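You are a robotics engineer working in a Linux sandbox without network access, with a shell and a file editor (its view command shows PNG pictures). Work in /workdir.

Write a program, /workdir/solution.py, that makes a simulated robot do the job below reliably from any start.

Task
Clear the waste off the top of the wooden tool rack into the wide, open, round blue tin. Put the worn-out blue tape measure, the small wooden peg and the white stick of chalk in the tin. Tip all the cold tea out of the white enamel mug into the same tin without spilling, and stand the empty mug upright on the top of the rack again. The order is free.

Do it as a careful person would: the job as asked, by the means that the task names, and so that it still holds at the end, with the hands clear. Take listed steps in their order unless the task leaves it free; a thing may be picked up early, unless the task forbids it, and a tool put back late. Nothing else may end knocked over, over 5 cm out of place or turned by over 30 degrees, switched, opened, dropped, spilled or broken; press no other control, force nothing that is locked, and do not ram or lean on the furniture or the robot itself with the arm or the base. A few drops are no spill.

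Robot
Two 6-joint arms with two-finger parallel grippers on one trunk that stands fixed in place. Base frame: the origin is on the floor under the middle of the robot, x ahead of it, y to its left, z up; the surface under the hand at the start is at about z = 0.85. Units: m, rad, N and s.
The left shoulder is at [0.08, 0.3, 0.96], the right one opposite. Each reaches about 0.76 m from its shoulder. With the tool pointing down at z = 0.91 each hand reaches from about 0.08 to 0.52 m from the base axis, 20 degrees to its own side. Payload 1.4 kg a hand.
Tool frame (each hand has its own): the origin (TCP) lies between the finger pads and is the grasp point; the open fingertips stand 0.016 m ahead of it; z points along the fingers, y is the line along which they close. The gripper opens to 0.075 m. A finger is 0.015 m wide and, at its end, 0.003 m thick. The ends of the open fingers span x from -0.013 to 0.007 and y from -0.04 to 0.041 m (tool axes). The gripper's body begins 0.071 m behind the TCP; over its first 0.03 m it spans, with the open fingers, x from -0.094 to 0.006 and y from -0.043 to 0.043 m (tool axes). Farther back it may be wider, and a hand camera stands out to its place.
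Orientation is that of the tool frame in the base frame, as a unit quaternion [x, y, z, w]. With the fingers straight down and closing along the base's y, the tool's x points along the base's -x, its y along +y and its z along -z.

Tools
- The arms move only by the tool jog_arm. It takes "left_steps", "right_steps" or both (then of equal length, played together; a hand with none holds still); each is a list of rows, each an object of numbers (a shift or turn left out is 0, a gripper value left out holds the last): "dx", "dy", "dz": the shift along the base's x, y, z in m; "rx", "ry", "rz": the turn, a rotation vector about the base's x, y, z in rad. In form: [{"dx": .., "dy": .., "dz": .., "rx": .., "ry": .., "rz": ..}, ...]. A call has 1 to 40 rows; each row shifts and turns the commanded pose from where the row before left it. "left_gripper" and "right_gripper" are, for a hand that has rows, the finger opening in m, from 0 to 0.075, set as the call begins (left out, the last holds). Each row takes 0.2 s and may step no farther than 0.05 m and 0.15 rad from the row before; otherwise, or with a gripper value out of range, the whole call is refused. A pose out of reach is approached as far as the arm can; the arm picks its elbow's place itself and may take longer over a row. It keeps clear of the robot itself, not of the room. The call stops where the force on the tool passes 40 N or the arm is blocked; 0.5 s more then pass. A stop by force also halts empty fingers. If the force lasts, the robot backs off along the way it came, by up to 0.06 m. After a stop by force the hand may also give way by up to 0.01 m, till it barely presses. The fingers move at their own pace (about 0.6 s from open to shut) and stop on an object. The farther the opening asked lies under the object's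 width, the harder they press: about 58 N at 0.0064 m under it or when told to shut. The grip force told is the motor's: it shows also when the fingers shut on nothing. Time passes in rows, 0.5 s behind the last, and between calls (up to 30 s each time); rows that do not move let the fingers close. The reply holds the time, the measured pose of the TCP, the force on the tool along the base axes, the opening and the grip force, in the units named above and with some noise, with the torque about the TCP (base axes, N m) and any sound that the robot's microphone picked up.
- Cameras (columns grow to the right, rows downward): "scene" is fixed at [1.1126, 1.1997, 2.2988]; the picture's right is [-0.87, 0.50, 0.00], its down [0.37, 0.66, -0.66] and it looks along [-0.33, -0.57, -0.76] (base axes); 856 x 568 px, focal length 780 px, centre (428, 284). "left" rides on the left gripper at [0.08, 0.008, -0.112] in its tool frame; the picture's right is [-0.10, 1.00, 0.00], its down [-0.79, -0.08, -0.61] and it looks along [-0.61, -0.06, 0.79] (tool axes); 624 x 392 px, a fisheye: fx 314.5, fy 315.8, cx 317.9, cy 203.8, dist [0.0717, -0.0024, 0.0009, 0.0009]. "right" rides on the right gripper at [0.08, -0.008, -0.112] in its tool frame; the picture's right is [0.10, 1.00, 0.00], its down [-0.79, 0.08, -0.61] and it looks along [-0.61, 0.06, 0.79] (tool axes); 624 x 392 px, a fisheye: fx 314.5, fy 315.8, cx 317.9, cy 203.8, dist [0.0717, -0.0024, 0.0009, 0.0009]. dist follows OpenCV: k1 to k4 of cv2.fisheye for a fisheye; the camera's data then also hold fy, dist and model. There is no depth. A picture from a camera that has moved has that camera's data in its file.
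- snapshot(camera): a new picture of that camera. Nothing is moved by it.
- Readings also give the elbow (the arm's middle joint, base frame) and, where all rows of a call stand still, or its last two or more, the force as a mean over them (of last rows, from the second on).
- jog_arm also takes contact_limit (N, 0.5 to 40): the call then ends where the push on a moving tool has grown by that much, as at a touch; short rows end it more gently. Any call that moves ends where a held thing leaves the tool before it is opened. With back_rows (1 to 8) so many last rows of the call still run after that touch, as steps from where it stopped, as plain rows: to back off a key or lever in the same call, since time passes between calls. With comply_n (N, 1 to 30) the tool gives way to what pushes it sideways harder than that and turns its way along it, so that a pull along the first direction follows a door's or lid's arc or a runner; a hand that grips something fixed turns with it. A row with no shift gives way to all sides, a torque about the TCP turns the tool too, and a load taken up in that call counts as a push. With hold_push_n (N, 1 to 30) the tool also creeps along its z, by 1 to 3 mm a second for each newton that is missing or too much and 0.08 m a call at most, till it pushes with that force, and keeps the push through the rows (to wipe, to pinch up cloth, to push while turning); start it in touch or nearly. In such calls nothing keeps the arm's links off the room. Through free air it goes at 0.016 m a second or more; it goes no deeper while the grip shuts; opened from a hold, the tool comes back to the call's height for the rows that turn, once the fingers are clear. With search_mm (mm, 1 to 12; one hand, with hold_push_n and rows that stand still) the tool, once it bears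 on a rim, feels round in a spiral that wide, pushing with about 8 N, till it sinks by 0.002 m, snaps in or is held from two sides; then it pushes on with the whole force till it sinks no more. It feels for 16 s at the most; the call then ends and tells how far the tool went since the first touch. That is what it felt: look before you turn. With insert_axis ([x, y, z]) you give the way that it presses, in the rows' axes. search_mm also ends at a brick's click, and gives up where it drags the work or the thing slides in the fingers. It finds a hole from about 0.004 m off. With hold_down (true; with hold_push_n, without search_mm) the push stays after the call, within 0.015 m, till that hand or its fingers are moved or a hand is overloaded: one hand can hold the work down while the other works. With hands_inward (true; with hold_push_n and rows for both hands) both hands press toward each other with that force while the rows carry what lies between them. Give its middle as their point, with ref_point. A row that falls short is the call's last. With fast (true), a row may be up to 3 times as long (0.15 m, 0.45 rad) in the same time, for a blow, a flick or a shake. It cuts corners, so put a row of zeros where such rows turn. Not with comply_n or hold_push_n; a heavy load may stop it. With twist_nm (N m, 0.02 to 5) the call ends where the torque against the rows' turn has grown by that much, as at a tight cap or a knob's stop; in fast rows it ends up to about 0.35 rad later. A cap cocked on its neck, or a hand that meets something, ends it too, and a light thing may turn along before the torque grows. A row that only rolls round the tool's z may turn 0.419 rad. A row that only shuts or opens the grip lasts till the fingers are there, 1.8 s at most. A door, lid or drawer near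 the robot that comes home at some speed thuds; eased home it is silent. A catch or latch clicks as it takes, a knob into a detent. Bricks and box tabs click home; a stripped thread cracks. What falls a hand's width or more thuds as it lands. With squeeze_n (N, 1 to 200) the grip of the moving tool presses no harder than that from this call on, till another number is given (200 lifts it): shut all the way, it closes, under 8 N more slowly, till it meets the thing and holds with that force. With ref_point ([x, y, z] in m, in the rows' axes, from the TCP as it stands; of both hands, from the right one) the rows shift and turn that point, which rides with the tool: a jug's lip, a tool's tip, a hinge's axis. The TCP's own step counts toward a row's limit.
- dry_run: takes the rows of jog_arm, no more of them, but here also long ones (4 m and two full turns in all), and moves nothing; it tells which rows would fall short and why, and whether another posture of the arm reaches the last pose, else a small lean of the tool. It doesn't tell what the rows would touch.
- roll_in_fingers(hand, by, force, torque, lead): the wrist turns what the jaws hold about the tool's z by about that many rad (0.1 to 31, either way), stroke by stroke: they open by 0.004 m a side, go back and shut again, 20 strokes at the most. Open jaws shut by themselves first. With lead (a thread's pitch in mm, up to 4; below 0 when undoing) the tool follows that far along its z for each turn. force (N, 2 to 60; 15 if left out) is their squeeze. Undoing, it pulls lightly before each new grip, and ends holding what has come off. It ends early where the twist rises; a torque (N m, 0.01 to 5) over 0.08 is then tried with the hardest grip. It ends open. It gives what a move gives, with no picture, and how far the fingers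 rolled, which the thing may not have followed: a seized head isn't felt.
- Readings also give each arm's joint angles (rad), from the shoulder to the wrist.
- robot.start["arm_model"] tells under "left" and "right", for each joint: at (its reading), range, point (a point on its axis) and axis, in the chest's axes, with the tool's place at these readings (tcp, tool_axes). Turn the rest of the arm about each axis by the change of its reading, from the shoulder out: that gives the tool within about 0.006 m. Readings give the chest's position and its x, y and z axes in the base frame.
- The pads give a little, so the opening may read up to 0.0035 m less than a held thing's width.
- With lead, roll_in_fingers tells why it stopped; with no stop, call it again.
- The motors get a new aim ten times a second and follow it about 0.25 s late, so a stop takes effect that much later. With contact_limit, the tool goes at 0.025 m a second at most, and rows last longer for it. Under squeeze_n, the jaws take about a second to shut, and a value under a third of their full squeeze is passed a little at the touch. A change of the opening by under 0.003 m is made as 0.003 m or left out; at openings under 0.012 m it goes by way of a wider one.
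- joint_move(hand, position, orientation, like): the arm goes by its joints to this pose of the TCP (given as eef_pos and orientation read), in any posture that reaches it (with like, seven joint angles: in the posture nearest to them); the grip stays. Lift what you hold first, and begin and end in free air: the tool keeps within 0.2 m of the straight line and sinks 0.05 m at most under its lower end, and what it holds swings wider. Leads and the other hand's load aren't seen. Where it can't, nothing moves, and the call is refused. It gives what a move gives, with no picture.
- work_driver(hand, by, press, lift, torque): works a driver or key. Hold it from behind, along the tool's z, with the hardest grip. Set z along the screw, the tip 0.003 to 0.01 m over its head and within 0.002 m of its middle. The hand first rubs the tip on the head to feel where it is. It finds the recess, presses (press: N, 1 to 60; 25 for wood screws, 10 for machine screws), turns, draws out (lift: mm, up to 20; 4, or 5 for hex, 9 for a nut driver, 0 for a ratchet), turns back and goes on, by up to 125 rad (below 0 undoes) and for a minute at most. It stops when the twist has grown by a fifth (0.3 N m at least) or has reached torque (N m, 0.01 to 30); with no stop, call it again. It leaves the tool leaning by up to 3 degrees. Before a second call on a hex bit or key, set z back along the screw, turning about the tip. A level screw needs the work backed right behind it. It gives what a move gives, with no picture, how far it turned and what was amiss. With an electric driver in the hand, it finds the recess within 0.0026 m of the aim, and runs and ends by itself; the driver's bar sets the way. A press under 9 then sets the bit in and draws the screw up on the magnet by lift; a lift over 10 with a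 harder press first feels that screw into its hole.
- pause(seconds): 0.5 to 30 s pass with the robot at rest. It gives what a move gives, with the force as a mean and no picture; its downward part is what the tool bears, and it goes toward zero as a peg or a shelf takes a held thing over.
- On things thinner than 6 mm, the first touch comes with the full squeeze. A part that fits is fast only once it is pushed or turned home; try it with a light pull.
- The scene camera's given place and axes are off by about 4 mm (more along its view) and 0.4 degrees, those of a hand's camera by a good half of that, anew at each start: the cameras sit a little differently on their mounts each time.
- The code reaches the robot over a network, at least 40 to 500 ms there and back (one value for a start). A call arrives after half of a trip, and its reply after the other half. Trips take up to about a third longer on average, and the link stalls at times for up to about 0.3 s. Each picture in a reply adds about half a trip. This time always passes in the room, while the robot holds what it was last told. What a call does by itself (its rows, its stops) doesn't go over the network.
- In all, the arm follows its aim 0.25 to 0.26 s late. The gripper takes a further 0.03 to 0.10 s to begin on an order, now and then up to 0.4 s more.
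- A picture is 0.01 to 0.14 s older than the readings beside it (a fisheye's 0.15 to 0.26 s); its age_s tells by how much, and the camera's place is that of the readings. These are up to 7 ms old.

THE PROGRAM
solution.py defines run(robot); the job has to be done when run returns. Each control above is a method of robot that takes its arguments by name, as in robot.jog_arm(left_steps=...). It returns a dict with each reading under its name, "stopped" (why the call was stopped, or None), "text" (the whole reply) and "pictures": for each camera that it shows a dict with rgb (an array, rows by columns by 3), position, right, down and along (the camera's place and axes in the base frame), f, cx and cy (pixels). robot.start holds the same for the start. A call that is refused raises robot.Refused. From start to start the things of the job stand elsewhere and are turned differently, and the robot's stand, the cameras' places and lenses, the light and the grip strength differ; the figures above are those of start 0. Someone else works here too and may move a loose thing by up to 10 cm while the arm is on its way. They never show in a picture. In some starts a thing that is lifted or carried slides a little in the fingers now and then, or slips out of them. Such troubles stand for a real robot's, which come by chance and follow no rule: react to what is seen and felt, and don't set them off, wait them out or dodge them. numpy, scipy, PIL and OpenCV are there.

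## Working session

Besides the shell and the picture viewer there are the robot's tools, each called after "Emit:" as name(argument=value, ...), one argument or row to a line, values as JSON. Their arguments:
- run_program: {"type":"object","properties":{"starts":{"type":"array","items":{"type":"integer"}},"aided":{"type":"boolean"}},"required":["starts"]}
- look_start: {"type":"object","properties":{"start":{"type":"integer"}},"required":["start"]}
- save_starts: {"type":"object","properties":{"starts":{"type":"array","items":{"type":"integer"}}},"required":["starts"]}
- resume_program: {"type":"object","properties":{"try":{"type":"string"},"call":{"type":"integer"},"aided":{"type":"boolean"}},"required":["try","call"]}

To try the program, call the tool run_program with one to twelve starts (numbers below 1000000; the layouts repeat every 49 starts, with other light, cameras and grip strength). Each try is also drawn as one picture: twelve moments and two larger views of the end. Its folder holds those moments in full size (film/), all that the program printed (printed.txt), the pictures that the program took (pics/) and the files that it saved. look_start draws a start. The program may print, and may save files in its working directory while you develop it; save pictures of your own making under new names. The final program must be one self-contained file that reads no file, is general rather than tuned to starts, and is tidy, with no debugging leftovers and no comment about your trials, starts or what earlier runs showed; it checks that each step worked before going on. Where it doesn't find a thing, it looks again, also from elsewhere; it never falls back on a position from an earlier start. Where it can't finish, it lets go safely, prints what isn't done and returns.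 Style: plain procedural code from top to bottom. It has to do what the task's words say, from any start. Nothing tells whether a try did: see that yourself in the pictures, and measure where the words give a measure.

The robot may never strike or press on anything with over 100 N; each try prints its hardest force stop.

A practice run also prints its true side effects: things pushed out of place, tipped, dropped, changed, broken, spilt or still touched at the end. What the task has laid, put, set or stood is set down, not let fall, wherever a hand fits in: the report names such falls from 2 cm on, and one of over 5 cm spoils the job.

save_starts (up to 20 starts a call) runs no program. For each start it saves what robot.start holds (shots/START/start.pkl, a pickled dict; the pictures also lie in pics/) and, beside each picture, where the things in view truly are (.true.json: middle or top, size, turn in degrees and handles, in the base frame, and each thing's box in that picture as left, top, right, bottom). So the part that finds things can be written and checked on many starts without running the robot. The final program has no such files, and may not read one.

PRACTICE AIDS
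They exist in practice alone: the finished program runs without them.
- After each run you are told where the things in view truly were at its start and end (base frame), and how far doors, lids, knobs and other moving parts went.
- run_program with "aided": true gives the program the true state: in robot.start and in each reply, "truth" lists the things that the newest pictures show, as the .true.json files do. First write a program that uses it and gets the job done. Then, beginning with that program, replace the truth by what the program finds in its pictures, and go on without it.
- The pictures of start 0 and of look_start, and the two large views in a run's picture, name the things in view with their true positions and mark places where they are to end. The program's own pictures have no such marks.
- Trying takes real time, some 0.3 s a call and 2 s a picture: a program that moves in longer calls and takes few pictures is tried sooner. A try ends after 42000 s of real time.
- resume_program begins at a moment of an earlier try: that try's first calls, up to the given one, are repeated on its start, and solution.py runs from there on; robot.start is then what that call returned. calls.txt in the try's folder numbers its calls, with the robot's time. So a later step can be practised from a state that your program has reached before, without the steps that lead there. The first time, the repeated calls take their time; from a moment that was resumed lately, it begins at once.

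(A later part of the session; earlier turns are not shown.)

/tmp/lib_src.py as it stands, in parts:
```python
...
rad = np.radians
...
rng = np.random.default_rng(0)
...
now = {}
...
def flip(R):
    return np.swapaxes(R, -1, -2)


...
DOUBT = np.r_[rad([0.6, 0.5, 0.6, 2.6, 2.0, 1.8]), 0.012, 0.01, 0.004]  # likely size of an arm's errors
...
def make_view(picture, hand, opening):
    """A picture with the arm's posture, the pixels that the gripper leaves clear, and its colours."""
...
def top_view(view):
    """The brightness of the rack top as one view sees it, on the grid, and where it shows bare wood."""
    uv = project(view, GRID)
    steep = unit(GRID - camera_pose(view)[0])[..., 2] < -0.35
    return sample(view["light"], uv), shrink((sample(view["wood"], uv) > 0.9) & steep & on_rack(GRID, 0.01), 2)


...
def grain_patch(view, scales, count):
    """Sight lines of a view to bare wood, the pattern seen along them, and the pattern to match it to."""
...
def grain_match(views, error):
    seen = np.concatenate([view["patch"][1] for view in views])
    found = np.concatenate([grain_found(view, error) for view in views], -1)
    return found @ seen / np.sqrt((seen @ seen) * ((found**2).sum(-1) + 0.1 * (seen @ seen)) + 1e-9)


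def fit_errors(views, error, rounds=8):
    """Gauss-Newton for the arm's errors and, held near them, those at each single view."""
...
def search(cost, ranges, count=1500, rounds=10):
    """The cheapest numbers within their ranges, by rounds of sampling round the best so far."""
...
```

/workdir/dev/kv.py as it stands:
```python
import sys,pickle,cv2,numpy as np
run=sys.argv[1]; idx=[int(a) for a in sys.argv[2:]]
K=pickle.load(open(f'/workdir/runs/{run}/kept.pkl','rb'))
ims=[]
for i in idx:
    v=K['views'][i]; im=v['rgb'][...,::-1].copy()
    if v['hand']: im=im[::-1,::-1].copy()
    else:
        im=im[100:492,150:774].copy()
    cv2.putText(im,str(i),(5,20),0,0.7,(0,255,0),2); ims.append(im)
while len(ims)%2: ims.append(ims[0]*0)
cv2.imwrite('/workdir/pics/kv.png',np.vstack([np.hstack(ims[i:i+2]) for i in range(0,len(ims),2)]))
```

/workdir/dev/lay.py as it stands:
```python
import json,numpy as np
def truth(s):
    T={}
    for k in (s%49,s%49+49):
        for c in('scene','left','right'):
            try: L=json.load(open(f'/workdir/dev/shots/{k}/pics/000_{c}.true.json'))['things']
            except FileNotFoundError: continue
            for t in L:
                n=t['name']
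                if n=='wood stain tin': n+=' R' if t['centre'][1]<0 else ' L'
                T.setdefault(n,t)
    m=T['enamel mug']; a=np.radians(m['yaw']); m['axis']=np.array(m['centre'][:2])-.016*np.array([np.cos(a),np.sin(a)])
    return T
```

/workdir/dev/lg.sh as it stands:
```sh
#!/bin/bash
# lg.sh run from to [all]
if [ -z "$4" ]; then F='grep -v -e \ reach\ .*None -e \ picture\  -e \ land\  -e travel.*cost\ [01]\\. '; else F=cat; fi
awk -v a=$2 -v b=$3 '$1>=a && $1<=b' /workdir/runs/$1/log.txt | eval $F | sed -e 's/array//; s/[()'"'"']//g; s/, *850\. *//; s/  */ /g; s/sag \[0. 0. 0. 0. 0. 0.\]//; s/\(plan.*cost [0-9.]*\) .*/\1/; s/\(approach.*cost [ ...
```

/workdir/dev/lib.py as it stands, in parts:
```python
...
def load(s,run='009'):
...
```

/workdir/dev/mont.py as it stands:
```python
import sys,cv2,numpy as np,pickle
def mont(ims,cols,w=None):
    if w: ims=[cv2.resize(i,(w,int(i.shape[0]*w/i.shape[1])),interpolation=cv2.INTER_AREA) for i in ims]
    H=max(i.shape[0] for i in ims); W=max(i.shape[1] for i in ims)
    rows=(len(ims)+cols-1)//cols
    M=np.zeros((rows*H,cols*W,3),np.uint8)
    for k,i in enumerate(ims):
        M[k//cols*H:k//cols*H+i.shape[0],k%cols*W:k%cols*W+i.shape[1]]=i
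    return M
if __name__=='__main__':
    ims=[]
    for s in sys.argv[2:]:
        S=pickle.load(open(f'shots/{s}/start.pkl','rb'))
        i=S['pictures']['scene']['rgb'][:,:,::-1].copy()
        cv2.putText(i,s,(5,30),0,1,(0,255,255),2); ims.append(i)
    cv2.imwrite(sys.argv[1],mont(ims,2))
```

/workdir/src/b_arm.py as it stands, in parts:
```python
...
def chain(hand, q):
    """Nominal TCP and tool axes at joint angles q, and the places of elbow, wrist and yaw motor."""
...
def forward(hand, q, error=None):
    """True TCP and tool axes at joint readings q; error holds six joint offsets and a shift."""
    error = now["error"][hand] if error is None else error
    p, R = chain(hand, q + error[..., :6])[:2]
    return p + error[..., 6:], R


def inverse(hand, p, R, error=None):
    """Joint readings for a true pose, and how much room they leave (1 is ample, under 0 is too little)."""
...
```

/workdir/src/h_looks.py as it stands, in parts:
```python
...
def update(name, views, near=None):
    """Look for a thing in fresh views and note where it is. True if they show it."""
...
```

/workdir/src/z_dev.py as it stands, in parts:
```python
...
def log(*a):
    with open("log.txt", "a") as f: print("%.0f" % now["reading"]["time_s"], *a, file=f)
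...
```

```bash
cd /workdir; cat > dev/lg.py <<'E'
import sys,re
run,a,b=sys.argv[1],float(sys.argv[2]),float(sys.argv[3]); al=len(sys.argv)>4
for l in open(f'/workdir/runs/{run}/log.txt'):
    try: t=float(l.split()[0])
    except: continue
    if not a<=t<=b: continue
    if not al and re.search(r' reach \w+ None| picture | land |travel \w+ cost [01]\.|update \w+ 3 |True cost \d\d+\.',l): continue
    l=re.sub(r"array|[()']","",l); l=re.sub(r', *850\. *','',l); l=re.sub(' +',' ',l).replace('sag [0. 0. 0. 0. 0. 0.] ','')
    l=re.sub(r'((plan|approach).*cost [0-9.]*) .*',r'\1',l)
    print(l.strip()[:150])
E
rm dev/lg.sh; python dev/lg.py 011_start100 0 620; echo =====; python dev/lg.py 011_start107 300 560
```

```text
53 calibrated left 0.6190984437113408 [-0.2 0. -0.1 1.6 3. -0.3] [5.4 3.4 0.9]
53 calibrated right 0.690641398568667 [ 0.2 -0.3 -0.2 0.6 -0.4 1.5] [-3.9 12.4 -3.4]
53 update tin 11 tin, [ 605., -153.], yaw 0 score 0.82/0.02 sight 3.87
53 update mug 11 mug, [782.9, 170.1], yaw 32 score 0.57/0.11 sight 2.40
53 update chalk 11 chalk, [505.1, 101.6], yaw 55 score 0.87/0.19 sight 5.29
53 update peg 11 peg, [644.1, 94.9], yaw 68 score 0.62/0.18 sight 4.27
53 update tape 11 tape, [ 657.3, -324.5], yaw 19 score 0.46/0.25 sight 2.08
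53 plan right chalk True cost 0.8
53 plan left chalk False cost 1.7
84 update chalk 1 chalk, [506. , 113.2], yaw 55 score 0.85/0.00 sight 1.00
95 grasp right chalk w 0.0109 13.5 None
98 approach right cost 0.3
117 ===== chalk True 117.0
117 plan right peg True cost 6.7
117 plan left peg False cost 5.0
127 update peg 1 peg, [646.8, 109.5], yaw 69 score 0.60/0.20 sight 1.00
127 travel right cost 2.9
145 update peg 2 peg, [647.5, 94.1], yaw 70 score 0.68/0.21 sight 0.85
145 plan right peg True cost 7.2
145 plan left peg False cost 5.1
162 update peg 1 peg, [649. , 112.1], yaw 69 score 0.58/0.21 sight 1.00
162 travel right cost 2.5
180 update peg 2 peg, [647.5, 94.2], yaw 70 score 0.69/0.18 sight 0.84
180 plan right peg True cost 6.9
180 plan left peg False cost 5.0
197 update peg 1 peg, [648.1, 111.3], yaw 68 score 0.58/0.22 sight 1.00
197 travel right cost 2.9
215 update peg 2 peg, [648.3, 95.4], yaw 72 score 0.69/0.28 sight 0.87
215 plan right peg True cost 7.4
215 plan left peg False cost 5.1
232 update peg 1 peg, [646.8, 111.3], yaw 70 score 0.54/0.27 sight 1.00
232 travel right cost 3.3
251 update peg 2 peg, [647.4, 94.3], yaw 69 score 0.69/0.29 sight 0.83
251 ===== peg False 250.8
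264 update peg 2 peg, [648.4, 95.9], yaw 71 score 0.68/0.22 sight 0.92
264 plan right peg True cost 7.3
264 plan left peg False cost 5.1
281 update peg 1 peg, [648.9, 112.9], yaw 70 score 0.56/0.25 sight 1.00
281 travel right cost 3.0
300 update peg 2 peg, [649.2, 98. ], yaw 71 score 0.67/0.27 sight 0.85
300 plan right peg True cost 7.7
300 plan left peg False cost 5.4
317 update peg 1 peg, [645.1, 106.6], yaw 67 score 0.45/0.27 sight 1.00
328 grasp right peg w 0.0164 18.3 None
332 approach right cost 1.0
347 reach right stopped in row 4 right hand: the arm was blocked; the commanded pose is now the measured one miss [29.3 1.7 55.7] sag [-5.9 77. 31.3 8
351 approach right cost 0.6
351 travel right cost 2.7
373 ===== peg False 373.3
390 update peg 2 peg, [482.2, 173.5], yaw 47 score 0.55/0.40 sight 1.77
390 plan left peg True cost 5.2
390 plan right peg True cost 2.5
390 plan left peg False cost 1.6
406 update peg 1 peg, [491.9, 201. ], yaw 47 score 0.58/0.40 sight 1.00
423 update peg 2 peg, [484.5, 175.4], yaw 45 score 0.56/0.39 sight 1.76
423 plan left peg True cost 4.2
423 plan right peg True cost 2.0
423 plan left peg False cost 1.6
439 update peg 1 peg, [487.9, 192.3], yaw 48 score 0.60/0.39 sight 1.00
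456 update peg 2 peg, [485.2, 176.4], yaw 47 score 0.56/0.39 sight 1.86
456 plan right peg True cost 2.3
456 plan left peg False cost 1.7
472 update peg 1 peg, [485.6, 192.3], yaw 47 score 0.62/0.44 sight 1.00
489 update peg 2 peg, [486.2, 177.6], yaw 46 score 0.53/0.40 sight 1.84
489 plan left peg True cost 5.1
489 plan right peg True cost 2.0
489 plan left peg False cost 1.6
504 update peg 1 peg, [488.6, 195.6], yaw 47 score 0.61/0.43 sight 1.00
522 update peg 2 peg, [485.1, 176.4], yaw 46 score 0.56/0.41 sight 1.85
522 ===== peg False 521.5
522 plan left mug True cost 2.7
522 plan left mug False cost 2.3
536 update mug 1 mug, [789.2, 173.1], yaw 72 score 0.34/0.03 sight 0.54
547 update mug 2 mug, [789.6, 172.1], yaw -28 score 0.57/0.02 sight 1.26
547 plan left mug True cost 3.1
547 plan left mug False cost 2.9
560 update mug 1 mug, [794.5, 172.3], yaw 60 score 0.39/0.00 sight 0.40
571 update mug 2 mug, [788.7, 173.7], yaw -28 score 0.57/0.02 sight 1.23
571 plan left mug True cost 3.0
571 plan left mug False cost 2.7
585 update mug 1 mug, [791. , 173.6], yaw 68 score 0.40/0.00 sight 0.50
596 update mug 2 mug, [789.1, 173.6], yaw -28 score 0.53/0.02 sight 1.26
596 plan left mug True cost 3.1
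596 plan left mug False cost 2.8
609 update mug 1 mug, [790.8, 173.1], yaw 92 score 0.37/0.00 sight 0.50
=====
312 ===== mug False 312.1
322 update mug 2 mug, [499.8, 22.5], yaw 156 score 0.59/0.00 sight 1.48
322 plan left mug True cost 1.8
329 update mug 1 mug, [499.7, 15.4], yaw 156 score -0.02/0.00 sight 0.50
340 update mug 2 mug, [499.4, 22.3], yaw 156 score 0.55/0.00 sight 1.47
340 plan left mug True cost 1.7
347 update mug 1 mug, [510.4, 23.3], yaw -88 score 0.52/0.24 sight 0.42
353 grasp left mug w 0.0096 56.0 None
359 in hand score 0.91 rim shift [-0.6 -2.7 -4.8] turn [ 0. -16.5 0.3] up [-10.9 12.6 54.5]
359 approach left cost 20.4
359 in hand score 0.88 rim shift [-1.6 -0.9 1.9] turn [-0.4 0.1 0.9] up [-11.3 11.7 54.6]
359 approach left cost 0.2
380 ===== mug False 379.9
390 update mug 2 mug, [709.3, 264.8], yaw 136 score 0.64/0.00 sight 1.27
390 plan left mug True cost 1.7
397 update mug 1 mug, [712.2, 251.6], yaw 120 score 0.30/0.11 sight 0.50
408 update mug 2 mug, [708.7, 264.9], yaw 136 score 0.60/0.00 sight 1.27
408 plan left mug True cost 1.7
415 update mug 1 mug, [716. , 249.4], yaw 16 score 0.23/0.00 sight 0.42
426 update mug 2 mug, [708.9, 264.7], yaw 140 score 0.61/0.00 sight 1.29
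426 plan left mug True cost 1.6
433 update mug 1 mug, [718.3, 253.4], yaw 48 score 0.05/0.00 sight 0.42
443 update mug 2 mug, [709. , 264.5], yaw 136 score 0.58/0.00 sight 1.25
443 plan left mug True cost 1.6
450 update mug 1 mug, [718.2, 250.6], yaw 0 score 0.46/0.00 sight 0.44
462 update mug 2 mug, [709. , 264.4], yaw 140 score 0.62/0.00 sight 1.27
462 ===== mug False 461.6
462 plan right tape True cost 1.4
474 update tape 1 tape, [ 494.9, -259.5], yaw -84 score 0.62/0.30 sight 0.79
483 update tape 2 tape, [ 492.7, -247.1], yaw -80 score 0.54/0.31 sight 1.90
483 plan right tape True cost 1.5
492 update tape 1 tape, [ 494.6, -259.7], yaw 95 score 0.63/0.30 sight 0.77
502 update tape 2 tape, [ 493.7, -250.8], yaw 101 score 0.53/0.31 sight 1.90
502 plan right tape True cost 1.5
512 update tape 1 tape, [ 494.6, -259.2], yaw 95 score 0.65/0.31 sight 0.73
519 grasp right tape w 0.0318 27.6 None
523 approach right cost 0.7
542 ===== tape True 542.0
558 update mug 2 mug, [708.9, 264.8], yaw 140 score 0.68/0.00 sight 1.27
558 plan left mug True cost 1.6
```

```bash
cd /workdir; cat >> dev/lib.py <<'E'
def kept(run,only=None):
    K=pickle.load(open(f'/workdir/runs/{run}/kept.pkl','rb'))
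    now.clear(); now.update(error=dict(K['error']),mount=K['mount'],rack=K['rack'],things={})
    V=[]
    for i,k in enumerate(K['views']):
        if only is not None and i not in only and i!=10: V.append(None); continue
        v=make_view({a:b for a,b in k.items() if a not in('things','opening','hand')},k['hand'],k['opening']); v['things']=k['things']; v['opening']=k['opening']; V.append(v)
    now['reference']=top_view(V[10])
    return K,V
E
cat > dev/t20.py <<'E'
from lib import *
import lib
out=[]
for run in sys.argv[1:]:
    K,V=kept(run)
    seen=[]
    for i,v in enumerate(V):
        h=v['hand']
        if not h: continue
        if any(hh==h and np.abs(q-v['q']).max()<.03 for hh,q in seen): continue
        seen.append((h,v['q']))
        e0=K['error'][h]
        v['patch']=grain_patch(v,(3,12),3000)
        if len(v['patch'][1])<150: continue
        tr=e0+rng.normal(size=(2500,9))*np.r_[rad([.5,.5,.5,2,2,2]),.003,.003,.002]
        for sp in (.3,.1,0):
            best=tr[np.argsort(-grain_match([v],tr))[:15]]
            tr=np.vstack([best,np.repeat(best,40,0)+rng.normal(size=(600,9))*DOUBT*sp*.7])
        e=best[0]
        for sc in ((2.5,10),(1.5,7),(1.,5)):
            v['patch']=grain_patch(v,sc,8000); v['error']=e
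            if len(v['patch'][1])<100: break
            e=fit_errors([v],e)[1]
        m=grain_match([v],e) if len(v['patch'][1])>=100 else 0
        p0,R0=forward(h,v['q'],e0); p,R=forward(h,v['q'],e)
        out.append(dict(run=run,i=i,h=h,q=v['q'],p=p,R=R,m=m,n=len(v['patch'][1]),w=v['opening'],e0=e0))
    print(run,len(out),flush=True)
pickle.dump(out,open(f'/tmp/fits_{sys.argv[1]}.pkl','wb'))
E
cd dev; export OMP_NUM_THREADS=1; (time python t20.py 011_start100 011_start120 011_start116 010_start1) 2>&1 | tail -5 & python t20.py 011_start107 011_start123 011_start98 011_start125; wait
```

```text
010_start1 134

real	1m46.325s
user	1m35.770s
sys	0m9.968sbash:  5150 Killed                     python t20.py 011_start107 011_start123 011_start98 011_start125
```

```bash
cd /workdir/dev; free -g | head -2; sed -i 's/K,V=kept(run)/V=None; K,V=kept(run,range(70))/; s/        h=v\[.hand.\]$/        h=v and v["hand"]/' t20.py; export OMP_NUM_THREADS=1; python t20.py 011_start107 011_start123 011_start98 011_start125
cat > t21.py <<'E'
from lib import *
O=pickle.load(open('/tmp/fits_011_start100.pkl','rb'))+pickle.load(open('/tmp/fits_011_start107.pkl','rb'))
for o in O:
    if o['m']<.45 or o['n']<800 or o['i']<10: continue
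    h=o['h']; now['error']={h:o['e0']}
    p0,R0=forward(h,o['q'],o['e0'])
    q=inverse(h,o['p'],o['R'],o['e0'])[0]
    dp=(o['p']-p0)*1e3
    if np.linalg.norm(dp)>float(sys.argv[1]): print(o['run'][-3:],o['i'],h[0],'m%.2f'%o['m'],'q',np.degrees(o['q']).round().astype(int),'dq',np.degrees(q-o['q']),'dp',dp.round().astype(int))
E
python t21.py 6
```

```text
               total        used        free      shared  buff/cache   available
Mem:               3           0           3           0           0           3
011_start107 41
011_start123 63
011_start98 100
011_start125 127
100 11 r m0.60 q [ 39  45 -35  47   7 -13] dq [-0.7 -0.9  2.6 -1.5  0.2 -0.9] dp [ 2 -7 -5]
100 14 r m0.49 q [ 13  44 -46  59   5  -8] dq [-1.6  2.9 -4.9  3.5  2.3 -1.4] dp [ 3 -9 -3]
100 16 l m0.58 q [-23  35 -41  60  -5 -66] dq [ 0.5 -2.2  4.5 -2.6 -0.2  0.5] dp [-2  5 -4]
100 17 l m0.76 q [-11  36 -42  60   0  65] dq [-0.9 -0.3  1.1 -0.6  0.2 -0.6] dp [-2 -8 -3]
100 18 r m0.52 q [ 33  50 -31  17   7 -34] dq [-1.  -0.3  1.4 -0.4  1.2 -1.2] dp [ 2 -8 -5]
100 24 r m0.49 q [ 32  56 -41  20   9 -36] dq [-1.  -0.   0.4  0.8  1.2 -1.4] dp [ 2 -9 -5]
100 29 r m0.52 q [ 33  51 -33  16   7 -35] dq [-1.1 -0.2  0.8  0.4  1.3 -1.2] dp [  2 -10  -5]
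100 31 l m0.76 q [-10  38 -44  61   0  65] dq [-0.8 -0.1  0.8 -0.4  0.2 -0.6] dp [-2 -7 -4]
100 32 r m0.46 q [ 33  58 -44  20   7 -38] dq [-0.9 -0.3  1.1  0.   1.1 -1.2] dp [ 2 -8 -5]
100 34 l m0.67 q [ 32 -10   7  85 -19  67] dq [-0.6  0.2  1.4 -1.6 -0.5 -0.6] dp [ 4 -2 -6]
100 38 r m0.63 q [ 48  55 -44  32  -2   0] dq [-0.7 -1.4  3.6 -1.6  1.2 -1. ] dp [ 0 -7 -6]
100 42 l m0.57 q [-16   8  -7  68  -6 -63] dq [ 0.8 -1.   2.  -1.5  0.   0.9] dp [ 0  6 -4]
100 44 r m0.46 q [ 44  43 -25  33   8   1] dq [-1.  -1.3  3.  -1.5  1.1 -1.3] dp [  1 -10  -4]
100 50 r m0.49 q [ 45  41 -20  26   9  -3] dq [-1.2 -0.7  1.8 -0.4  1.6 -1.5] dp [  2 -10  -4]
100 55 l m0.75 q [ -3  37 -42  60   0  66] dq [-0.9  0.3  0.1  0.   0.2 -0.6] dp [ 0 -8 -3]
100 80 r m0.83 q [ -7  42 -35  48  15 -25] dq [-1.2 -0.7  1.2  0.6  1.8 -1.8] dp [-6 -7 -1]
100 83 r m0.82 q [ -8  39 -30  44  19 -31] dq [-1.4 -0.3  0.6  0.9  1.9 -1.9] dp [-6 -8 -1]
100 86 r m0.79 q [ -6  45 -40  49  11 -19] dq [-1.  -0.5  1.4 -0.2  1.8 -1.8] dp [-4 -5 -3]
100 112 r m0.52 q [ 45  38 -15  21   6   1] dq [-1.2 -0.9  2.  -0.4  1.6 -1.3] dp [  1 -10  -3]
100 129 r m0.49 q [ 44  42 -23  29  10   3] dq [-1.  -0.7  2.  -0.6  1.  -1.3] dp [ 2 -9 -4]
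120 17 l m0.87 q [-47  50 -45  80   0 101] dq [-0.3 -0.5  2.2 -0.5 -0.2 -0.4] dp [-6  2 -7]
120 20 l m0.60 q [ -36   49  -44   79    0 -104] dq [ 0.5 -1.2  3.  -1.4  0.4  0.5] dp [ 0  7 -5]
116 11 l m0.67 q [-21  15   8  61  -9  75] dq [-2.5 -2.7  3.6 -3.7  3.  -2.2] dp [-4 -5  0]
116 13 l m0.84 q [-21  44 -47  64   3  -8] dq [-1.  -0.6  2.1 -1.7  1.1 -1. ] dp [-1 -6 -4]
116 20 l m0.76 q [  5  40 -29  47 -45  56] dq [-2.  -4.1  7.2 -5.4  2.2 -1.8] dp [ -8 -14  -2]
116 22 l m0.78 q [-29  32 -29  39   8 -26] dq [-1.6  1.   0.5 -1.5  2.3 -0.8] dp [  0 -11  -8]
116 26 l m0.78 q [-29  32 -29  37   7 -27] dq [-1.6  1.4 -1.  -0.1  2.3 -1. ] dp [  0 -10  -6]
116 30 l m0.66 q [ -6  28 -28  56   0 -65] dq [-0.9 -0.8  2.6 -2.2  1.6 -0.8] dp [ 0 -3 -6]
116 37 l m0.54 q [ 31 -12   8  84 -13  67] dq [-1.6 -1.7  1.8 -1.5  0.5 -2.5] dp [ 0 -6 -2]
rt1 13 l m0.86 q [-30  46 -40  43   6  16] dq [ 0.   4.7 -8.3  5.2  0.3  0.8] dp [ 6 -2 -4]
rt1 17 l m0.72 q [-31  46 -42  49  -5 -17] dq [-0.4  3.1 -4.9  3.2  1.1 -0.2] dp [ 2 -2 -5]
rt1 19 l m0.78 q [ -5  42 -28  31 -26  24] dq [-0.6  4.7 -7.4  3.9  0.   0.6] dp [10 -6 -7]
rt1 22 l m0.80 q [ -5  47 -37  34 -24  22] dq [ -0.4   7.8 -13.2   7.2   0.3   0.6] dp [14 -5 -9]
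rt1 23 l m0.77 q [ -6  51 -42  36 -25  22] dq [ -0.3   7.3 -12.7   7.3   0.2   0.8] dp [10 -3 -9]
rt1 25 l m0.82 q [-33  44 -46  51 -23   0] dq [  0.3   6.1 -10.3   5.8  -0.    0.4] dp [ 8 -2 -7]
rt1 31 l m0.79 q [ -9  51 -46  45  -8  14] dq [ -0.3   5.9 -10.3   5.9   0.1   0.5] dp [ 6 -3 -6]
107 11 r m0.77 q [ 35  49 -40  46  15 -19] dq [-0.4  0.6  0.2 -0.1 -0.  -0.6] dp [ 2 -4 -6]
107 14 r m0.84 q [ 34  41 -25  39  17 -21] dq [-0.5  0.5  0.2 -0.1  0.  -0.7] dp [ 2 -4 -6]
107 17 r m0.84 q [ 35  40 -22  37  14 -17] dq [-0.4  0.5  0.1  0.1  0.  -0.6] dp [ 2 -4 -5]
107 19 l m0.68 q [ 32  -8   6  86 -18  67] dq [ 1.2  0.4  1.3 -1.7 -1.2  1.5] dp [ 3  4 -7]
107 20 r m0.81 q [ 16  49 -48  46   8  17] dq [ 0.2  0.9 -0.4 -0.2  0.3 -0.2] dp [ 1  3 -6]
107 31 l m0.60 q [ -1  53 -45  27   7  -4] dq [ 0.3  3.1 -3.9  1.  -1.6  0.4] dp [ 8 -1 -8]
107 32 l m0.60 q [ -2  57 -52  30   8  -4] dq [ 0.4  2.3 -2.6  1.  -1.6  0.1] dp [  4   0 -10]
107 34 l m0.67 q [-27  23  -1  21  -2  -3] dq [ 0.5  0.   1.4 -1.4 -0.7  1. ] dp [ 1  3 -6]
107 36 l m0.54 q [-35  21 -20  63  -4 -62] dq [ 0.8 -0.9  2.5 -1.7 -0.4  1.1] dp [ 1  6 -5]
107 45 l m0.87 q [ -4  51 -46  38 -10  14] dq [ 0.5  1.2 -0.8  0.2 -1.3  0.3] dp [ 2  1 -7]
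123 62 r m0.71 q [ 24  43 -48  54  13 -13] dq [-0.1 -1.5  3.8 -2.3 -0.7  0.2] dp [-1 -3 -6]
t98 29 l m0.88 q [-24  39 -38  40 -19  -6] dq [ 0.4 -0.9  1.9 -0.3 -0.   0.3] dp [-2  5 -4]
t98 33 l m0.86 q [-24  39 -37  38 -19  -7] dq [ 0.4 -0.8  2.4 -1.3 -0.3  0.3] dp [-1  4 -5]
t98 39 l m0.82 q [-44  46 -38  36 -23  26] dq [ 0.2 -1.3  2.9 -1.1  0.3  0.2] dp [-1  6 -4]
t98 58 l m0.63 q [-16  47 -45  44 -14  57] dq [ 0.5 -2.9  5.3 -3.2 -0.2  0.6] dp [-3  6  1]
125 11 r m0.75 q [ 46  43 -33  54  26 -57] dq [ 0.2  2.1 -2.9  1.1 -0.5 -0.1] dp [ 4  4 -4]
125 14 r m0.83 q [ 16  32 -30  56   0  -6] dq [-1.   0.2 -0.4  0.1  1.3 -1.1] dp [ 2 -6  0]
125 17 l m0.67 q [-45  37 -22  54   0   3] dq [-0.7  3.2 -3.9  2.   0.8 -0.6] dp [ 2 -7 -7]
125 24 r m0.70 q [ 17  43 -47  69   4  24] dq [-0.8 -0.6  0.2  0.5  1.2 -1.2] dp [-2 -5  3]
125 37 r m0.78 q [ 28  34 -41  59  -2 -69] dq [ 0.1  3.5 -6.2  3.3  0.1  0. ] dp [5 5 0]
```

```bash
cd /workdir/dev; cat > t22.py <<'E'
from lib import *
from scipy.optimize import least_squares
O=pickle.load(open('/tmp/fits_011_start100.pkl','rb'))+pickle.load(open('/tmp/fits_011_start107.pkl','rb'))
O=[o for o in O if o['m']>.5 and o['n']>800]
G={}
for o in O: G.setdefault((o['run'],o['h']),[]).append(o)
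G={k:v for k,v in G.items() if len(v)>=7}
print({k[0][-3:]+k[1][0]:len(v) for k,v in G.items()})
def torque(h,q):
    def U(q):
        p,R,el,wr,mo=chain(h,q)
        return (0.8*(el[...,2]+.96)/2+1.2*el[...,2]+0.6*(el[...,2]+wr[...,2])/2+.4*wr[...,2]+.5*mo[...,2]+1.0*(p+R@[-.03,0,-.1])[...,2])*9.81
    return np.stack([-(U(q+1e-4*np.eye(6)[j])-U(q))/1e-4 for j in range(6)],-1)
def fit(mount,flex,play,load=False):
    tot=[];P=[]
    for (run,h),L in G.items():
        q=np.array([o['q'] for o in L]); p=np.array([o['p'] for o in L]); R=np.array([o['R'] for o in L]); T=torque(h,q)
        held=np.array([.007<o['w']<.0105 for o in L])
        cam=np.array([.08,0,-.112])
        def res(x,full=False):
            dq=x[:6]*DOUBT[:6]+flex*(T-T.mean(0))*x[15:21]*np.r_[0,.002,.003,.01,.01,.01]+play*np.tanh(T/.05)*x[21:27]*.005
            pp,RR=chain(h,q+dq)[:2]; pp=pp+x[6:9]*DOUBT[6:]
            pp=pp+RR@(x[9:12]*.004*mount); RR=RR@Rotation.from_rotvec(x[12:15]*.01*mount).as_matrix()
            a=(p+R@cam-pp-RR@cam); b=Rotation.from_matrix(R@flip(RR)).as_rotvec()
            if full: return np.c_[(p-pp)*1e3,np.degrees(b)][~held]
            return np.r_[a[~held].ravel()/.0015,b[~held].ravel()/.004,x]
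        r=least_squares(res,np.zeros(27),loss='soft_l1'); tot.append(res(r.x,True)); P.append(r.x)
    tot=np.vstack(tot); P=np.array(P)
    print('mount',mount,'flex',flex,'play',play,'rms',np.sqrt((tot**2).mean(0)).round(2).tolist())
    return P
np.set_printoptions(precision=1,suppress=True,linewidth=200)
fit(0,0,0); fit(1,0,0); fit(0,1,0); fit(0,0,1); P=fit(1,1,0); print(P[:,9:21]); P=fit(1,1,1); print(P[:,9:])
E
python t22.py
```

```text
{'100l': 17, '100r': 16, '120l': 11, '120r': 18, '116l': 14, '116r': 9, 'rt1l': 19, 'rt1r': 8, '107l': 17, '107r': 17, '123l': 12, '123r': 8, 't98l': 25, 't98r': 12, '125l': 8, '125r': 15}
mount 0 flex 0 play 0 rms [2.09, 2.77, 1.89, 0.44, 0.42, 0.3]
mount 1 flex 0 play 0 rms [1.43, 1.85, 1.93, 0.4, 0.38, 0.29]
mount 0 flex 1 play 0 rms [2.06, 2.71, 1.8, 0.43, 0.35, 0.3]
mount 0 flex 0 play 1 rms [2.09, 2.69, 1.88, 0.42, 0.42, 0.29]
mount 1 flex 1 play 0 rms [1.45, 1.87, 1.8, 0.4, 0.31, 0.29]
[[-1.4  0.2 -0.   0.3 -0.6 -0.1 -0.   0.1 -0.3  0.4 -0.6 -0. ]
 [ 0.5 -0.3 -1.3 -0.9 -0.1  0.2 -0.  -0.1  0.4  0.7 -0.   0. ]
 [-1.1 -0.2  0.4  0.2 -0.9  0.1 -0.   0.3 -0.5  0.2 -0.5  0.1]
 [-0.4 -0.1  0.3 -0.5 -0.1  0.2 -0.   0.4  0.4  0.1  0.2 -0.1]
 [-0.4  0.1  1.   0.2 -0.9 -0.2  0.   0.5  0.1  0.1  1.   0.1]
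 [-0.3  0.5 -0.4 -1.  -0.2  0.2  0.   0.3  0.1  1.3 -0.1  0. ]
 [ 0.2  0.7  2.6 -0.6 -0.6 -0.3  0.   0.2  4.5  0.4  0.6 -0.3]
 [-0.2 -0.4  0.2 -0.3  0.4  0.3  0.   0.1  0.4  1.1  0.   0.1]
 [-0.7  0.2 -0.1 -0.1 -0.6 -0.2 -0.   0.4  0.2 -0.  -0.4  0.4]
 [ 0.9  0.1  0.2 -0.2  0.1  0.1  0.   0.4  0.9  0.3  1.7  0.2]
 [-0.3 -0.4  0.4 -0.1 -0.4 -0.1  0.  -0.1 -0.1  0.6  0.2 -0. ]
 [ 0.  -0.  -0.5  0.7 -0.5 -0.2 -0.   0.3 -0.   0.1  0.9  0.2]
 [-0.1 -0.2 -0.3 -0.3 -0.   0.1 -0.   0.  -0.2  0.9  1.4  0. ]
 [-0.6 -0.1 -0.4 -0.4 -1.  -0.3  0.  -0.1  0.1 -0.4 -0.8  0.5]
 [ 0.8  0.3  0.1 -0.4  0.1 -0.3 -0.   0.6 -0.1  0.4  0.1 -0. ]
 [ 0.1 -0.7  1.5 -0.6 -0.   0.3 -0.   0.1 -0.2  0.2  0.7  0.3]]
mount 1 flex 1 play 1 rms [1.45, 1.85, 1.81, 0.39, 0.31, 0.28]
[[-1.5  0.2 -0.   0.3 -0.8 -0.1 -0.   0.1 -0.3  0.3 -0.   0.  -0.  -0.1  0.1  0.1 -0.6 -0.1]
 [ 0.5 -0.3 -1.3 -0.9 -0.1  0.2 -0.  -0.1  0.3  0.7  0.1  0.  -0.   0.   0.1  0.  -0.1 -0. ]
 [-1.2 -0.2  0.4  0.3 -1.   0.1 -0.   0.3 -0.5  0.2 -0.1  0.   0.   0.2 -0.  -0.  -0.7  0.3]
 [-0.4 -0.1  0.3 -0.5 -0.1  0.2  0.   0.4  0.4  0.1 -0.  -0.   0.  -0.  -0.1 -0.1  0.2 -0.1]
 [-0.3  0.1  0.9  0.1 -0.7 -0.2  0.   0.5  0.1  0.2  0.4  0.   0.  -0.1  0.1  0.1  0.6  0.3]
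 [-0.3  0.5 -0.4 -1.  -0.3  0.2  0.   0.3  0.1  1.3  0.1  0.  -0.   0.  -0.  -0.  -0.1  0.1]
 [ 0.2  0.7  2.7 -0.6 -0.4 -0.3 -0.   0.2  4.4  0.4 -0.1 -0.   0.  -0.3 -0.5 -0.   0.6 -0.4]
 [-0.2 -0.4  0.2 -0.3  0.4  0.3  0.   0.1  0.4  1.1  0.   0.1 -0.  -0.3  0.2  0.1 -0.1  0.3]
 [-0.8  0.2 -0.1 -0.1 -0.8 -0.2 -0.   0.4  0.3 -0.  -0.   0.1 -0.  -0.  -0.1 -0.  -0.5  0.4]
 [ 0.9  0.1  0.3 -0.3  0.1  0.1 -0.   0.5  0.9  0.3  0.4  0.   0.  -0.1 -0.1 -0.   0.6  0.3]
 [-0.3 -0.4  0.4 -0.1 -0.3 -0.1  0.  -0.1 -0.1  0.6  0.2 -0.  -0.   0.2  0.2 -0.1  0.  -0. ]
 [ 0.1 -0.  -0.4  0.7 -0.4 -0.2 -0.   0.3 -0.   0.2  0.1  0.1  0.   0.2  0.1  0.1  0.8  0.5]
 [-0.  -0.2 -0.3 -0.3  0.1  0.1 -0.   0.  -0.2  1.   0.3  0.  -0.   0.1  0.1  0.1  0.7  0. ]
 [-0.6 -0.1 -0.3 -0.4 -1.  -0.3 -0.  -0.1  0.  -0.5 -0.3  0.1  0.   0.3  0.1  0.  -0.7  1. ]
 [ 0.8  0.3  0.1 -0.4  0.2 -0.3  0.   0.6 -0.   0.4  0.1 -0.  -0.   0.1 -0.2 -0.   0.2 -0.2]
 [ 0.1 -0.7  1.5 -0.5  0.   0.3  0.   0.1 -0.2  0.2  0.3  0.  -0.   0.2 -0.1  0.1  0.3  0.4]]
```

```bash
cd /workdir; grep -h 'plan.*tape' runs/011_start98/log.txt | head -3; grep -h 'approach' runs/011_start98/log.txt | tail -1; grep -n -i -B6 -A2 'left the tool' runs/011_start98/calls.txt | cut -c1-220 | head -30; for s in 100 120 107 98 116 125 123; do echo $s; grep -A1 -h 'grasp' runs/011_start$s/log.txt | sed 's/miss.*w 0/w 0/' | tr '\n' ' '; echo; done; python - <<'E'
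import cv2,glob,numpy as np
a=cv2.imread('/workdir/runs/011_start98/show_039.jpg'); print(sorted(glob.glob('/workdir/runs/011_start98/film/*')))
import pickle
K=pickle.load(open('/workdir/runs/011_start98/kept.pkl','rb'))
cv2.imwrite('/workdir/pics/a.png',np.hstack([a,K['views'][41]['rgb'][::-1,::-1,::-1]]))
E
```

```text
256 plan right tape True cost 4.6 [-1.022, 0.163, -2.58, 0.041, 0.064, 0.34, -1.974, -0.893, -0.928, 0.007, 0.228]
256 plan left tape True cost 1.5 [-0.456, 0.842, 0.082, 0.038, 0.115, 0.788, -0.052, -0.126, -0.285, 0.018, 0.026]
256 plan right tape False cost 0.6 [-0.309, 0.041, 1.345, 0.022, -0.021, 0.0, -1.568, -1.0, 0.041, 0.009, 0.179]
399 approach left cost 1.4 [-0.414, 0.608, 0.665, 0.455, 0.593, 0.009, 0.149]
100
95 grasp right chalk w 0.0109 13.5 None 98 reach right None w 0.0109 -- 328 grasp right peg w 0.0164 18.3 None 332 reach right None w 0.0164 -- 654 grasp left mug w 0.0099 51.1 None 662 reach left None w 0.0096 -- 797 grasp right tape w 0.0317 29.4 None 804 reach right None w 0.0317 
120
102 grasp right chalk w 0.0110 24.2 None 106 reach right None w 0.0110 -- 154 grasp left peg w 0.0191 16.9 None 158 reach left None w 0.0191 -- 231 grasp right peg w 0.0191 15.5 None 234 reach right None w 0.0191 -- 282 grasp left mug w 0.0097 59.2 None 289 reach left None w 0.0096 -- 344 grasp right mug w 0.0087 59.1 None 350 reach right None w 0.0086 -- 449 grasp right tape w 0.0326 28.0 None 454 reach right None w 0.0322 
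107
148 grasp right chalk w 0.0111 18.8 None 151 reach right None w 0.0111 -- 191 grasp left peg w 0.0189 16.7 None 195 reach left None w 0.0189 -- 243 grasp right peg w 0.0189 16.6 None 246 reach right None w 0.0189 -- 287 grasp left mug w 0.0099 55.9 None 293 reach left None w 0.0093 -- 353 grasp left mug w 0.0096 56.0 None 359 reach left None w 0.0096 -- 519 grasp right tape w 0.0318 27.6 None 523 reach right None w 0.0318 
98
86 grasp left chalk w 0.0111 12.1 None 89 reach left None w 0.0111 -- 182 grasp left mug w 0.0104 58.2 None 187 reach left None w 0.0104 -- 276 grasp left tape w 0.0326 26.5 None 282 reach left None w 0.0314 -- 396 grasp left peg w 0.0192 17.3 None 399 reach left None w 0.0192 
116
88 grasp left chalk w 0.0112 19.3 None 91 reach left None w 0.0112 -- 128 grasp left peg w 0.0191 16.1 None 130 reach left None w 0.0191 -- 165 grasp left mug w 0.0104 56.4 None 171 reach left None w 0.0104 -- 284 grasp right tape w 0.0320 26.7 None 290 reach right None w 0.0320 
125
94 grasp right chalk w 0.0112 12.8 None 97 reach right None w 0.0112 -- 140 grasp left peg w 0.0190 17.2 None 143 reach left None w 0.0190 -- 194 grasp right peg w 0.0190 16.8 None 197 reach right None w 0.0190 -- 233 grasp right mug w 0.0088 57.0 None 239 reach right None w 0.0088 -- 326 grasp right tape w 0.0323 26.3 None 331 reach right None w 0.0323 
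123
99 grasp left chalk w 0.0111 24.6 None 103 reach left None w 0.0111 -- 146 grasp left peg w 0.0190 17.1 None 149 reach left None w 0.0189 -- 538 grasp right tape w 0.0321 26.0 None 544 reach right None w 0.0321 
['/workdir/runs/011_start98/film/00_0s.png', '/workdir/runs/011_start98/film/01_29s.png', '/workdir/runs/011_start98/film/02_51s.png', '/workdir/runs/011_start98/film/03_94s.png', '/workdir/runs/011_start98/film/04_120s.png', '/workdir/runs/011_start98/film/05_151s.png', '/workdir/runs/011_start98/film/06_195s.png', '/workdir/runs/011_start98/film/07_233s.png', '/workdir/runs/011_start98/film/08_282s.png', '/workdir/runs/011_start98/film/09_358s.png', '/workdir/runs/011_start98/film/10_432s.png', '/workdir/runs/011_start98/film/11_488s.png']
```

View /workdir/pics/a.png

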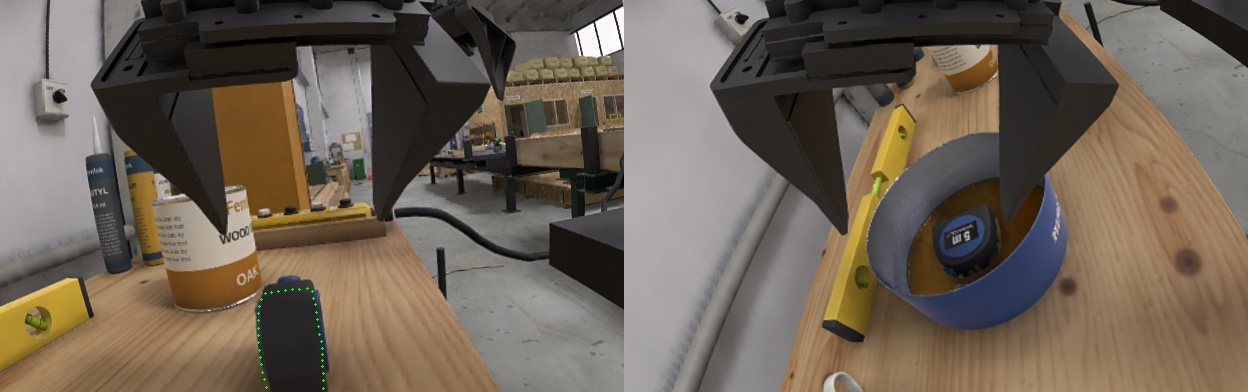

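```bash
cd /workdir; python dev/lg.py 011_start98 0 180; echo ====; python dev/lg.py 011_start107 255 312; echo; grep -h -e 'in hand' -e 'plan.*mug' -e 'grasp.*mug' runs/010_start1/log.txt runs/011_start{98,100,107,116,120,125}/log.txt | grep -B2 'in hand' | grep -v -e grasp -e '^--' | sed 's/\(\[[^,]*,[^,]*,[^,]*,[^,]*,[^,]*\),.*/\1/' | cut -c1-130; python dev/lg.py 011_start100 332 350 a
```

```text
51 calibrated left 0.8218370997410738 [ 0. -0.2 -0.6 3.1 1.3 0.5] [ 2.2 1.7 -3.8]
51 calibrated right 0.8087954328250669 [ 1. -0. -0.1 0.9 -3.5 -4. ] [-4.2 16.2 -1.5]
51 update tin 11 tin, [617.9, 86.5], yaw 0 score 0.80/0.07 sight 4.02
51 update mug 11 mug, [725.1, 301.4], yaw -76 score 0.46/0.01 sight 2.57
51 update chalk 11 chalk, [493.5, 219.1], yaw -3 score 0.90/0.19 sight 4.98
51 update peg 11 peg, [366. , 351.9], yaw 92 score 0.31/0.30 sight 1.91
51 update tape 11 tape, [ 486. , -179.8], yaw 98 score 0.66/0.34 sight 5.00
51 plan left chalk True cost 0.7
75 update chalk 1 chalk, [495.7, 217.1], yaw -3 score 0.86/0.09 sight 1.00
86 grasp left chalk w 0.0111 12.1 None
89 approach left cost 0.4
108 ===== chalk True 107.8
158 update tin 11 tin, [618.7, 86.3], yaw 0 score 0.67/0.09 sight 4.10
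158 update mug 11 mug, [725. , 302.3], yaw -76 score 0.42/0.00 sight 2.26
158 update tape 11 tape, [ 484.9, -180.4], yaw 101 score 0.50/0.30 sight 5.08
158 update peg 11 peg, [ 407.8, -552.5], yaw 106 score 0.26/0.13 sight 1.08
158 plan left mug True cost 1.2
176 update mug 1 mug, [733.2, 293.6], yaw 48 score 0.88/0.00 sight 0.48
====
264 ===== peg True 263.7
264 plan left mug False cost 0.1
281 update mug 1 mug, [724.9, 261.2], yaw 0 score 0.55/0.00 sight 0.56
287 grasp left mug w 0.0099 55.9 None
293 in hand score 0.74 rim shift [-4.6 -0.1 -0.7] turn [ 0.7 -10.1 -0.7] up [-8.7 -6. 56. ]
293 approach left cost 0.1
312 ===== mug False 312.1

166 plan left mug True cost 0.5 [-0.527, 0.938, -1.0, 0.008, 0.001
185 in hand score 0.90 rim shift [-12.4  -5.   -7. ] turn [ -2.  -10.2   2. ] up [-5.9  7.8 56.2]
228 in hand score 1.06 rim shift [ 0.5  0.8 -0.2] turn [ 0.4 -0.3 -0.4] up [13.  14.9 53.4]
158 plan left mug True cost 1.2 [-0.798, 1.089, -0.92, 0.007, 0.023
187 in hand score 0.93 rim shift [-4.5 -2.1 -6.5] turn [  0.2 -15.9   0.9] up [-6.4 14.4 54.8]
226 in hand score 1.02 rim shift [-0.1  0.6  1.5] turn [-0.4  1.1 -0.1] up [10.2 17.4 53.3]
634 plan left mug False cost 2.8 [-0.221, 1.232, -0.687, -0.003, 0.046
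662 in hand score 0.54 rim shift [2.5 2.3 6.3] turn [-1.2 -2.9  3.2] up [-2.4 -8.8 56.3]
707 in hand score 0.49 rim shift [-0.8 -6.2  4.4] turn [-0.7  2.   4.6] up [ -9.5 -21.9  51.8]
264 plan left mug False cost 0.1 [0.212, 0.993, 0.994, 0.009, 0.006
293 in hand score 0.74 rim shift [-4.6 -0.1 -0.7] turn [  0.7 -10.1  -0.7] up [-8.7 -6.  56. ]
340 plan left mug True cost 1.7 [0.007, 1.13, -0.966, 0.009, 0.005
359 in hand score 0.91 rim shift [-0.6 -2.7 -4.8] turn [  0.  -16.5   0.3] up [-10.9  12.6  54.5]
359 in hand score 0.88 rim shift [-1.6 -0.9  1.9] turn [-0.4  0.1  0.9] up [-11.3  11.7  54.6]
151 plan left mug True cost 0.7 [-1.047, 0.949, -0.419, 0.008, 0.006
171 in hand score 0.93 rim shift [-3.5 -4.3 -1.6] turn [-0.4 -8.8  0.5] up [-0.1  9.3 56.2]
215 in hand score 1.08 rim shift [2.  0.6 0.1] turn [-1.3  2.2  0.4] up [ 5.9 19.6 53.2]
256 plan left mug False cost 0.0 [-0.052, 0.919, -0.788, 0.009, 0.0
289 in hand score 1.17 rim shift [ 2.7  1.3 -0.6] turn [-0.1 -4.8 -0. ] up [-2.7  6.3 56.6]
329 plan right mug True cost 0.6 [0.369, 0.905, -0.27, 0.01, 0.0
350 in hand score 1.15 rim shift [-1.8  2.1  6.6] turn [ 0.7 -2.9 -0.9] up [-5.9  1.9 56.7]
394 in hand score 1.05 rim shift [ 0.1 -2.   0.6] turn [-0.8  1.   0.6] up [-3.7 18.8 53.7]
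215 plan left mug False cost 0.0 [0.062, 0.846, 0.7, 0.009, 0.0
239 in hand score 0.96 rim shift [-1.9  6.2 -9. ] turn [  1.4 -11.   -1.3] up [ -1.7 -10.8  55.9]
280 in hand score 0.90 rim shift [-0.4  0.8  1.2] turn [ 0.8  1.  -0.5] up [  6.  -18.5  53.6]
332 reach right None miss [-0.9 0.1 -5.3] sag [ 1. -15.9 1.4 4.1 -2.2 4. ] w 0.0164
332 approach right cost 1.0
332 travel right cost 1.7
338 reach right None miss [-1.8 4. 3.2] sag [ 1. -15.9 1.4 4.1 -2.2 4. ] w 0.0164
338 picture 33 None
338 picture 34 left
338 picture 35 right
338 update tin 3 tin, [ 604.3, -152.4], yaw 0 score 0.27/0.00 sight 0.51
338 update mug 3 mug, [782.5, 168.1], yaw 32 score 0.29/0.13 sight 0.50
338 update tape 3 fallen tape, [ 633.9, -355.6], yaw -123 score 0.21/0.15 sight 0.87
347 reach right stopped in row 4 right hand: the arm was blocked; the commanded pose is now the measured one miss [29.3 1.7 55.7] sag [-5.9 77. 31.3 8
```

```bash
cd /workdir; grep 'approach right cost 1.0' runs/011_start100/log.txt | head -1; python dev/kv.py 011_start98 0 2 3 4; cp pics/kv.png pics/kv1.png;  python dev/kv.py 011_start100 33 35; python - <<'E'
import cv2,numpy as np
cv2.imwrite('/workdir/pics/a.png',np.vstack([cv2.imread('/workdir/pics/kv1.png'),cv2.imread('/workdir/pics/kv.png')]))
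E
```

```text
332 approach right cost 1.0 [-0.555, 0.902, 0.187, 1.0, -0.551, 0.002, 0.069]
```

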